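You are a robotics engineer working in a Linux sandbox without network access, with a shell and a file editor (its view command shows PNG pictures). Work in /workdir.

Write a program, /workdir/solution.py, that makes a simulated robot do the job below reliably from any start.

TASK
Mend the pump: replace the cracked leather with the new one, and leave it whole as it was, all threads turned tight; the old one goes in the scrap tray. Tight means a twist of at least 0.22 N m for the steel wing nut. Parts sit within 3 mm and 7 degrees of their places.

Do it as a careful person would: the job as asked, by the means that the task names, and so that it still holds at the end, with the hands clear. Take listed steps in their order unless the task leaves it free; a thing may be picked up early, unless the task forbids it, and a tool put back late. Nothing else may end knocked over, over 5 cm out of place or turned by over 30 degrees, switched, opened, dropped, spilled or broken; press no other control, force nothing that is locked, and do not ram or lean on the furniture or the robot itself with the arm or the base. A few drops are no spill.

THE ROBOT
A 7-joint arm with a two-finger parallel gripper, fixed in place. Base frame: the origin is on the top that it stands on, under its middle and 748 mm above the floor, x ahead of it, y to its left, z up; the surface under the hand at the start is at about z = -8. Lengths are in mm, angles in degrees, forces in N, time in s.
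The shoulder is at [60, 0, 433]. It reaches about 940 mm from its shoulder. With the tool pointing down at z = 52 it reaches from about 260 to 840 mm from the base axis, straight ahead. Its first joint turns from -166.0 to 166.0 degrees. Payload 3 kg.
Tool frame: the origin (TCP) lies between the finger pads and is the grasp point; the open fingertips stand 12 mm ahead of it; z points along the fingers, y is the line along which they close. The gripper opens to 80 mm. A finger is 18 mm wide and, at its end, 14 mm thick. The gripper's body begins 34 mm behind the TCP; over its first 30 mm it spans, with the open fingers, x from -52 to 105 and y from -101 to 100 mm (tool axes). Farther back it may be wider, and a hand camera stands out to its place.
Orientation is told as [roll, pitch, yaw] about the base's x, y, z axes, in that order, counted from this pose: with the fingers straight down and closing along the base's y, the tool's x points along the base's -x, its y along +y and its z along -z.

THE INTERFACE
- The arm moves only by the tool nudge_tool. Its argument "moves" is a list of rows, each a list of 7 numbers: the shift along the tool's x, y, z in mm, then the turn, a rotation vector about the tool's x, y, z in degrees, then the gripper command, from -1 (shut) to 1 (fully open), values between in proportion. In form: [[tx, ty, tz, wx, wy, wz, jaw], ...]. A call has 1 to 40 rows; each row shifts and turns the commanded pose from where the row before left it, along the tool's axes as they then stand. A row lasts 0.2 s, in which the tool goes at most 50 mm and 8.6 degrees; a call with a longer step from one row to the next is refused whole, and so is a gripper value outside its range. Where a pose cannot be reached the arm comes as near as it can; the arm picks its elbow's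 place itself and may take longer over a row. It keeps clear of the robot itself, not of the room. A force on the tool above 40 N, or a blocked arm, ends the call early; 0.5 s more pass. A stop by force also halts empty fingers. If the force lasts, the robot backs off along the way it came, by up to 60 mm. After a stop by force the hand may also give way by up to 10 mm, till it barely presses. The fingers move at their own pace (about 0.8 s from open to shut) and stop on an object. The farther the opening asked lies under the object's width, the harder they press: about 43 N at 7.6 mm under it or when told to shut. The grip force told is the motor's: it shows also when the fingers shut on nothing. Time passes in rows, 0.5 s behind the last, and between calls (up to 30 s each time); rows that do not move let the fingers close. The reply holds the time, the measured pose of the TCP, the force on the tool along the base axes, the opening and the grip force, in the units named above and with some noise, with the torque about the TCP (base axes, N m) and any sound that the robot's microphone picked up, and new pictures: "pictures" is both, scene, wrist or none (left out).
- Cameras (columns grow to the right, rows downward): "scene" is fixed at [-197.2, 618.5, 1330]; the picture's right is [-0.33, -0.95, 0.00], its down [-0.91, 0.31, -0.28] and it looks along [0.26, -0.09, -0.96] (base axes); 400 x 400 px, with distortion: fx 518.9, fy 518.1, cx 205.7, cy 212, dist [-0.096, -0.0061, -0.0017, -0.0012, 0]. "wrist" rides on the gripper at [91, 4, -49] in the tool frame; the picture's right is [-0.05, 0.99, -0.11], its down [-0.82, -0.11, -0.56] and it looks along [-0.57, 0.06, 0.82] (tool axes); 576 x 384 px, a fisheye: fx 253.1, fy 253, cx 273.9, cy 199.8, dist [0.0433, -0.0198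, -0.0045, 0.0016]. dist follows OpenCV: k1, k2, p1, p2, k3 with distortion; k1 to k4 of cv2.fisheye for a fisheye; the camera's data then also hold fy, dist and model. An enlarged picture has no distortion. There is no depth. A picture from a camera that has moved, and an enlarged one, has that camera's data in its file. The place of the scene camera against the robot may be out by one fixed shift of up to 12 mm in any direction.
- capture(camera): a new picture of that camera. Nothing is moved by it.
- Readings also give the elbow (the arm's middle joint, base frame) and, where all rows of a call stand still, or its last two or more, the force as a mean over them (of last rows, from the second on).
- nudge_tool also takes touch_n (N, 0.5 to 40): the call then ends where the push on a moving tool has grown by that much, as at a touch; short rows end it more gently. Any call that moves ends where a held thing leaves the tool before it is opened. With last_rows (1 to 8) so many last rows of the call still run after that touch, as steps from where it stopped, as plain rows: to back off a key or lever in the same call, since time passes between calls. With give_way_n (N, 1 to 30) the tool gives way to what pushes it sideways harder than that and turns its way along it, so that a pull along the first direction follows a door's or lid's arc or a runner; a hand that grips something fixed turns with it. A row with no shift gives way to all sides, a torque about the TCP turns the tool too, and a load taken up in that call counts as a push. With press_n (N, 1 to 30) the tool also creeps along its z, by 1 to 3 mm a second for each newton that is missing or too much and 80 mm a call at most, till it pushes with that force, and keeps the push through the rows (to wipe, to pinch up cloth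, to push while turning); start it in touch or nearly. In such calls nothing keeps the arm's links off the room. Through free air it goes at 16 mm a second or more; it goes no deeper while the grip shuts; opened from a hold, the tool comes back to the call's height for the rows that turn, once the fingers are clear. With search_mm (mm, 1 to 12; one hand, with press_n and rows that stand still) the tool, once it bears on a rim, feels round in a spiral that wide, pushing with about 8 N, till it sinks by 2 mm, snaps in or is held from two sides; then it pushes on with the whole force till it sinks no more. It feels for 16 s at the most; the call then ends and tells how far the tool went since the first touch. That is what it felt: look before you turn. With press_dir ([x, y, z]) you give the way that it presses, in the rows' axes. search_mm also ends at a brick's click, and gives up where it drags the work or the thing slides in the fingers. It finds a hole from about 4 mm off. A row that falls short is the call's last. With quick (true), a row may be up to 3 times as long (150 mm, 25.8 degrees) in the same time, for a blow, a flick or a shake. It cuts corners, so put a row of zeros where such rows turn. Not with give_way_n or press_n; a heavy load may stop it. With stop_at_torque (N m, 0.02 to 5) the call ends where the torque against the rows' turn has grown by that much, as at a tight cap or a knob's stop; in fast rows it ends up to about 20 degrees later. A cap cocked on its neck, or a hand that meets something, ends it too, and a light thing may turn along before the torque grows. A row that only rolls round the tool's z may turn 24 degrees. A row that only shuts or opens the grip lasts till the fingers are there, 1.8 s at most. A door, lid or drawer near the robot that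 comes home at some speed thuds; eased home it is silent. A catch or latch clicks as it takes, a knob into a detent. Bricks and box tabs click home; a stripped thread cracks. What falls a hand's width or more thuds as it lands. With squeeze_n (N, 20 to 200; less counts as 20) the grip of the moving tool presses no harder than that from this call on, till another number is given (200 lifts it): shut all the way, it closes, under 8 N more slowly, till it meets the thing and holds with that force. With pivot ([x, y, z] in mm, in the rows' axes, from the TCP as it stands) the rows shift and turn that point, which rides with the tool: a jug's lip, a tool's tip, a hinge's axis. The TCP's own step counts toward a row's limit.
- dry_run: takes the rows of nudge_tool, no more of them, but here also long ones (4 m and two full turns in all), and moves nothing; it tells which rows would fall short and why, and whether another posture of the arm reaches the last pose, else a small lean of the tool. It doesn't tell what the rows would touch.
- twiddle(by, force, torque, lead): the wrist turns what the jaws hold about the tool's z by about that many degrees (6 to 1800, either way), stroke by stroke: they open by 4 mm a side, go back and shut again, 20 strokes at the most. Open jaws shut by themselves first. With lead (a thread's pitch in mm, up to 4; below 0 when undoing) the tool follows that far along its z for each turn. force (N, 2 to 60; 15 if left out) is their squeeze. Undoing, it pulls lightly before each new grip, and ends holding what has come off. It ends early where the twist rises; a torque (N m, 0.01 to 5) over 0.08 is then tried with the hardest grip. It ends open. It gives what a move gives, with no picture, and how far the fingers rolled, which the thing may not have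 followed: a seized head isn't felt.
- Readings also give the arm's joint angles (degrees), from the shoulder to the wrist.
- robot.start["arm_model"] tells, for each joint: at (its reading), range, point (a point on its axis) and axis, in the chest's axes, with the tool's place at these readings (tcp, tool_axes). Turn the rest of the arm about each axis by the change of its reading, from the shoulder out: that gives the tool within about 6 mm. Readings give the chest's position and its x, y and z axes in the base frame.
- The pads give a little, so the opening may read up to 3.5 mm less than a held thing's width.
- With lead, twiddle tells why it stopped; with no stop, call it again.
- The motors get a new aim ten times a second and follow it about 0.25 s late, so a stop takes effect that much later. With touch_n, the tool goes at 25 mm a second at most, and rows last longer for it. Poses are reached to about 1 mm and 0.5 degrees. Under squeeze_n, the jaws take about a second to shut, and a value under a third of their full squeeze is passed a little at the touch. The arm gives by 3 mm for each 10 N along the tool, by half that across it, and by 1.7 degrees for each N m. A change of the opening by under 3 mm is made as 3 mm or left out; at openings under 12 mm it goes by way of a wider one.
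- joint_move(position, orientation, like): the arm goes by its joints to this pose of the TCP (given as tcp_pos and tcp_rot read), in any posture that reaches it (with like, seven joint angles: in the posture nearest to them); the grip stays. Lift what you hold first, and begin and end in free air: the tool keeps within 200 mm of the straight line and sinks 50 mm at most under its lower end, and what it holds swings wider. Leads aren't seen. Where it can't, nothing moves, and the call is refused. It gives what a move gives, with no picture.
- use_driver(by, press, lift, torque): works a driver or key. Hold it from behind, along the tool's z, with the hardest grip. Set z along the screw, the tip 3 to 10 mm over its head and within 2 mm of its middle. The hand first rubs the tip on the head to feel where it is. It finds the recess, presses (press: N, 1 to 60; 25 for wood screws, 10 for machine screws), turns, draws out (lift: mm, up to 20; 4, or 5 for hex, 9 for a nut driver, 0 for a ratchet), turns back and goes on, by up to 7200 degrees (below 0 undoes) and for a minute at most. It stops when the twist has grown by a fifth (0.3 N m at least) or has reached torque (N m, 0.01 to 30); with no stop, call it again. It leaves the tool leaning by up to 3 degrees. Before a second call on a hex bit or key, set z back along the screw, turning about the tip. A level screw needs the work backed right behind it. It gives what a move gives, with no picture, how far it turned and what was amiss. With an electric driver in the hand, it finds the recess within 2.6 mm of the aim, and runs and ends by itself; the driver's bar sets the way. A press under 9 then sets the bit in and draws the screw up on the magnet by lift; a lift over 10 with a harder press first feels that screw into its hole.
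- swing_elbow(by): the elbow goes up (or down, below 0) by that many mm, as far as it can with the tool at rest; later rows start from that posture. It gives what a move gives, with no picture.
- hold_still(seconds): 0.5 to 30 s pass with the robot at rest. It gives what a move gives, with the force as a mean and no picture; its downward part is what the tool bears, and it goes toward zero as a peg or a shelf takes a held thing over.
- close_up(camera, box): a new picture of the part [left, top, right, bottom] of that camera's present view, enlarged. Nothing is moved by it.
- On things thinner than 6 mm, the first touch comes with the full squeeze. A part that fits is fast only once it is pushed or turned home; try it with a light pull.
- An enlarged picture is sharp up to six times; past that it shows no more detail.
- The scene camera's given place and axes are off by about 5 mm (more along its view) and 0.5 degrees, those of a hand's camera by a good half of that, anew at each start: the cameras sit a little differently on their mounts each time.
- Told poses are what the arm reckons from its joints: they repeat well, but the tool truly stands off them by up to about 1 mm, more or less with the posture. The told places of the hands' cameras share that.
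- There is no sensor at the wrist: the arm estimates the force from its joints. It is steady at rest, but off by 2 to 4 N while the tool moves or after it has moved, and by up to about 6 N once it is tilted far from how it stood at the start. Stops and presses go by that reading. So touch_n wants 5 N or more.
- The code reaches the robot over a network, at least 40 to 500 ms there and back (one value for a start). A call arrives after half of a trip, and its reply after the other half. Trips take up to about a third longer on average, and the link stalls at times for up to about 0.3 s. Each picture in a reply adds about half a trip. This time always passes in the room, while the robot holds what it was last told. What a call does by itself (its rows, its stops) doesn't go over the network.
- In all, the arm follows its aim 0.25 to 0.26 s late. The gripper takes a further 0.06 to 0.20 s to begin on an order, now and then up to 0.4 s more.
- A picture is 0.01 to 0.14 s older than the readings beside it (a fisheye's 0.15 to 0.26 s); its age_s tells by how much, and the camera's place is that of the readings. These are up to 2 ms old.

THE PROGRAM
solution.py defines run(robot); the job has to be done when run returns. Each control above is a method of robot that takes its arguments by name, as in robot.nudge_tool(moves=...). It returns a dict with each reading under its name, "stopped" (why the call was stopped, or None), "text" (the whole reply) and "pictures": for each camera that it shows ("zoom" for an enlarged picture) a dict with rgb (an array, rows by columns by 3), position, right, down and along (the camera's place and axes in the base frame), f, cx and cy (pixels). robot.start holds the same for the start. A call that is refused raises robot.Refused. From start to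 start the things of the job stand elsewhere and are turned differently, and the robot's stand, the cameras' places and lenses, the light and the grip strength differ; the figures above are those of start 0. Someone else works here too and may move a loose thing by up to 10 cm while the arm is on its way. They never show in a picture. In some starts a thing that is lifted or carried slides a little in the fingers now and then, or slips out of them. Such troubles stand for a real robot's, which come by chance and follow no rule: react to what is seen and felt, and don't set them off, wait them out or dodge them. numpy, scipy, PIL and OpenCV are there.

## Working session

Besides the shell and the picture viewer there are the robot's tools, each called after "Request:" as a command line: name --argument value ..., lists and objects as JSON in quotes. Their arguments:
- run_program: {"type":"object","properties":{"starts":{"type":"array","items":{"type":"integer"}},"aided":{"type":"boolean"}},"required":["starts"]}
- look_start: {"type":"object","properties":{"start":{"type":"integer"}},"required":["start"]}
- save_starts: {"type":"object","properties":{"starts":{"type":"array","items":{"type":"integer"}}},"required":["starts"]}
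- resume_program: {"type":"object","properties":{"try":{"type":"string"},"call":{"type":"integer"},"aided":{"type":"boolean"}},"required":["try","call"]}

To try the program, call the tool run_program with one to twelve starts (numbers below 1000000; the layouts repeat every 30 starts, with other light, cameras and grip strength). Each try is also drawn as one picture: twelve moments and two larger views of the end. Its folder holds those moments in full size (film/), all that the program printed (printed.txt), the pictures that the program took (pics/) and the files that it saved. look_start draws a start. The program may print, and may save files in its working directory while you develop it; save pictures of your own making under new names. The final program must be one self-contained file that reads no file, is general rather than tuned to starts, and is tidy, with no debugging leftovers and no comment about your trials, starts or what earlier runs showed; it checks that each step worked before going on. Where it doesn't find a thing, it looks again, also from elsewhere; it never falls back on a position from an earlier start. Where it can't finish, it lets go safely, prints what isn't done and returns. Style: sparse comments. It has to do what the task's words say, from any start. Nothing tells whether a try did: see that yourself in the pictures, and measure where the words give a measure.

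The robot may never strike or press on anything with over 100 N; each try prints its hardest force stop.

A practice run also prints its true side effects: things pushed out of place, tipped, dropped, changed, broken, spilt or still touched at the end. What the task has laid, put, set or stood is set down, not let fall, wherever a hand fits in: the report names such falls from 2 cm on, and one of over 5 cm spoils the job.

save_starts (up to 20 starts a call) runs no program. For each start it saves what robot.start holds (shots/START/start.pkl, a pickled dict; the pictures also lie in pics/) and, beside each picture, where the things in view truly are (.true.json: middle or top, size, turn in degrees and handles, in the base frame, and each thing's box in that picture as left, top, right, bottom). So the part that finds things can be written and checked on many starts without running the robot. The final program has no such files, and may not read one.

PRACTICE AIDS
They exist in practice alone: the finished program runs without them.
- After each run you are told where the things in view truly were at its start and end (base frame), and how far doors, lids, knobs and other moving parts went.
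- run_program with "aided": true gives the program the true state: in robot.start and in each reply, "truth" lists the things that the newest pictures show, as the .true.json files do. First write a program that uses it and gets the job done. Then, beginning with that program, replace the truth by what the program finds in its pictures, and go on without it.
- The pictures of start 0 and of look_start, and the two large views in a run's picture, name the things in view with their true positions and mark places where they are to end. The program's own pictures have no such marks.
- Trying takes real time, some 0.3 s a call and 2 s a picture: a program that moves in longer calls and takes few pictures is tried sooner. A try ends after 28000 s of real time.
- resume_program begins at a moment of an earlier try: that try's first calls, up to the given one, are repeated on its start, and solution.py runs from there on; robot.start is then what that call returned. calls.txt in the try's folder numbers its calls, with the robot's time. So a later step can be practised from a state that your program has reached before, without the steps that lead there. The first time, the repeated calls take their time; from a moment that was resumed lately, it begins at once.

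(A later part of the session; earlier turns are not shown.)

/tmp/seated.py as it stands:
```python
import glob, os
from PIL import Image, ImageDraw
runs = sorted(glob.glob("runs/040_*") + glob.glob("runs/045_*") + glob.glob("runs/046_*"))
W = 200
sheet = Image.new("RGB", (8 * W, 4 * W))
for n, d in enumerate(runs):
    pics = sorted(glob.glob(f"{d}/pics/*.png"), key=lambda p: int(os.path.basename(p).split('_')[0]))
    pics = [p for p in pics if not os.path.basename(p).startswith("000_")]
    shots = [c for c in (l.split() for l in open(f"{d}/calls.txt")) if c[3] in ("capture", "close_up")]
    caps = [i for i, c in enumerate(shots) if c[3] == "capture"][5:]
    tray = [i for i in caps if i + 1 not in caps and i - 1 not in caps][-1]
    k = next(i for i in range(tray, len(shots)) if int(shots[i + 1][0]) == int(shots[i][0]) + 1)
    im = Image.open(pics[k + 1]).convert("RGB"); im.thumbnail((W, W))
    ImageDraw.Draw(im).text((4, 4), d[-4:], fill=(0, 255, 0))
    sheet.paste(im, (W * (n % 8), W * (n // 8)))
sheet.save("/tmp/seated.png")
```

View /tmp/seated.png

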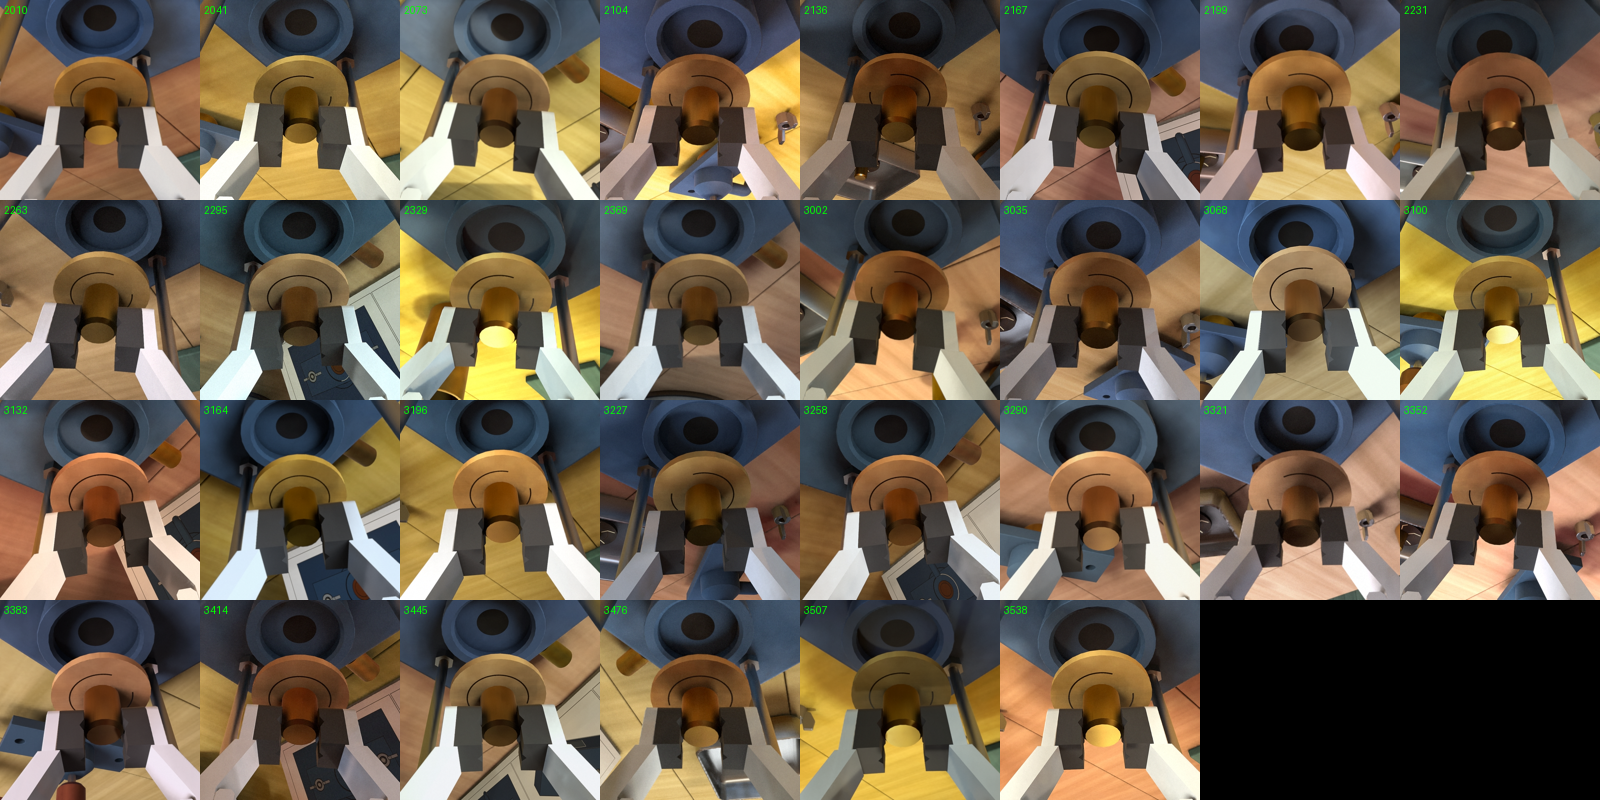

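```bash
cd /workdir && sed -i 's/    k = next(i for i in range(tray, len(shots)) if \(.*\))$/    k = [i for i in range(tray, len(shots) - 1) if \1][1]/' /tmp/seated.py && python3 /tmp/seated.py; cmp solution.py runs/046_start3538/solution.py && cmp solution.py runs/040_start2010/solution.py && echo "solution.py is the tried file"
```

```text
solution.py is the tried file
```

View /tmp/seated.png

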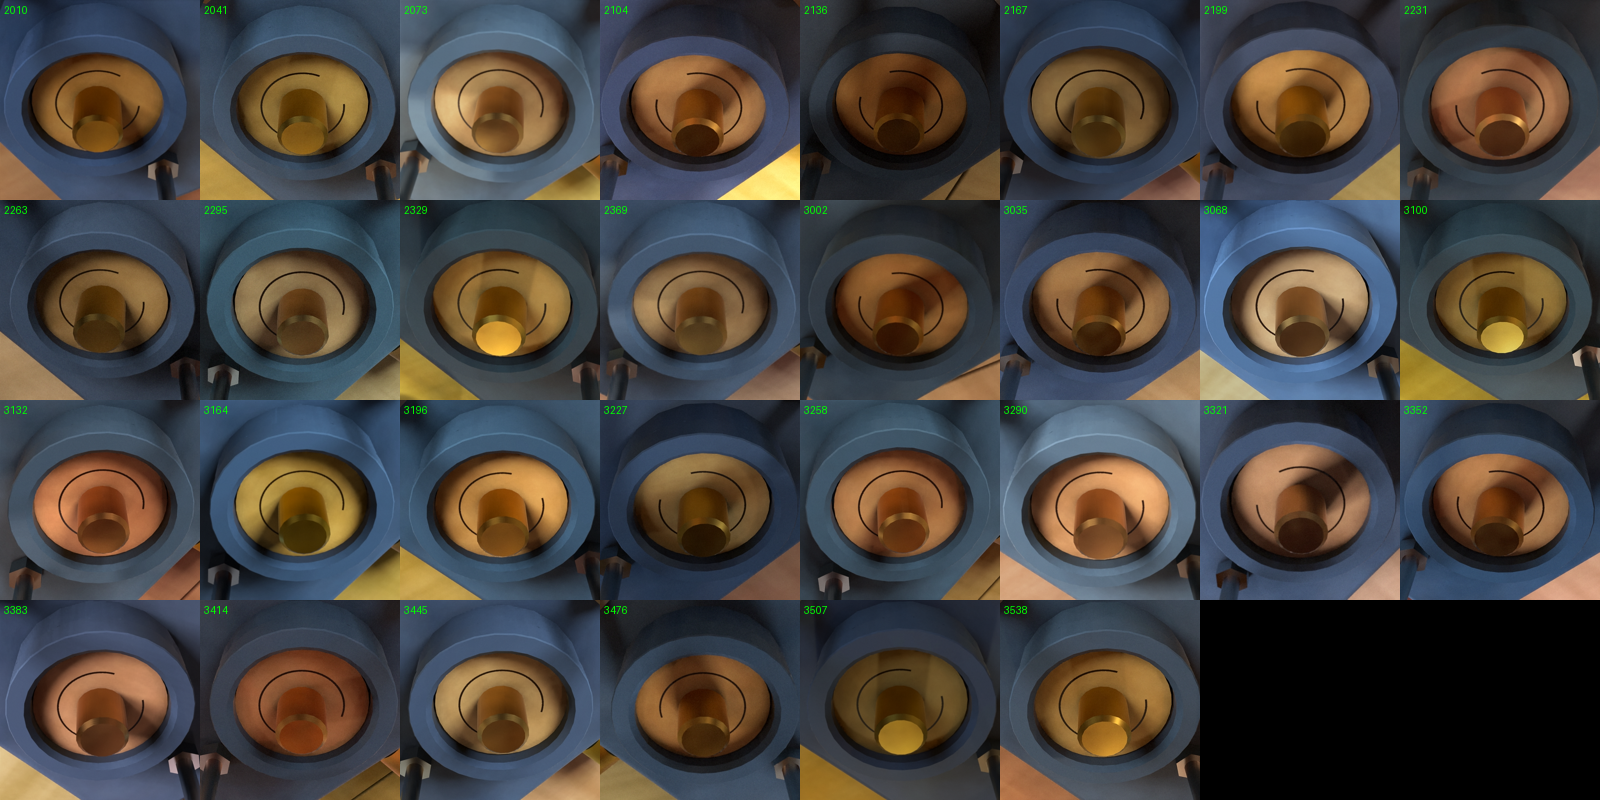

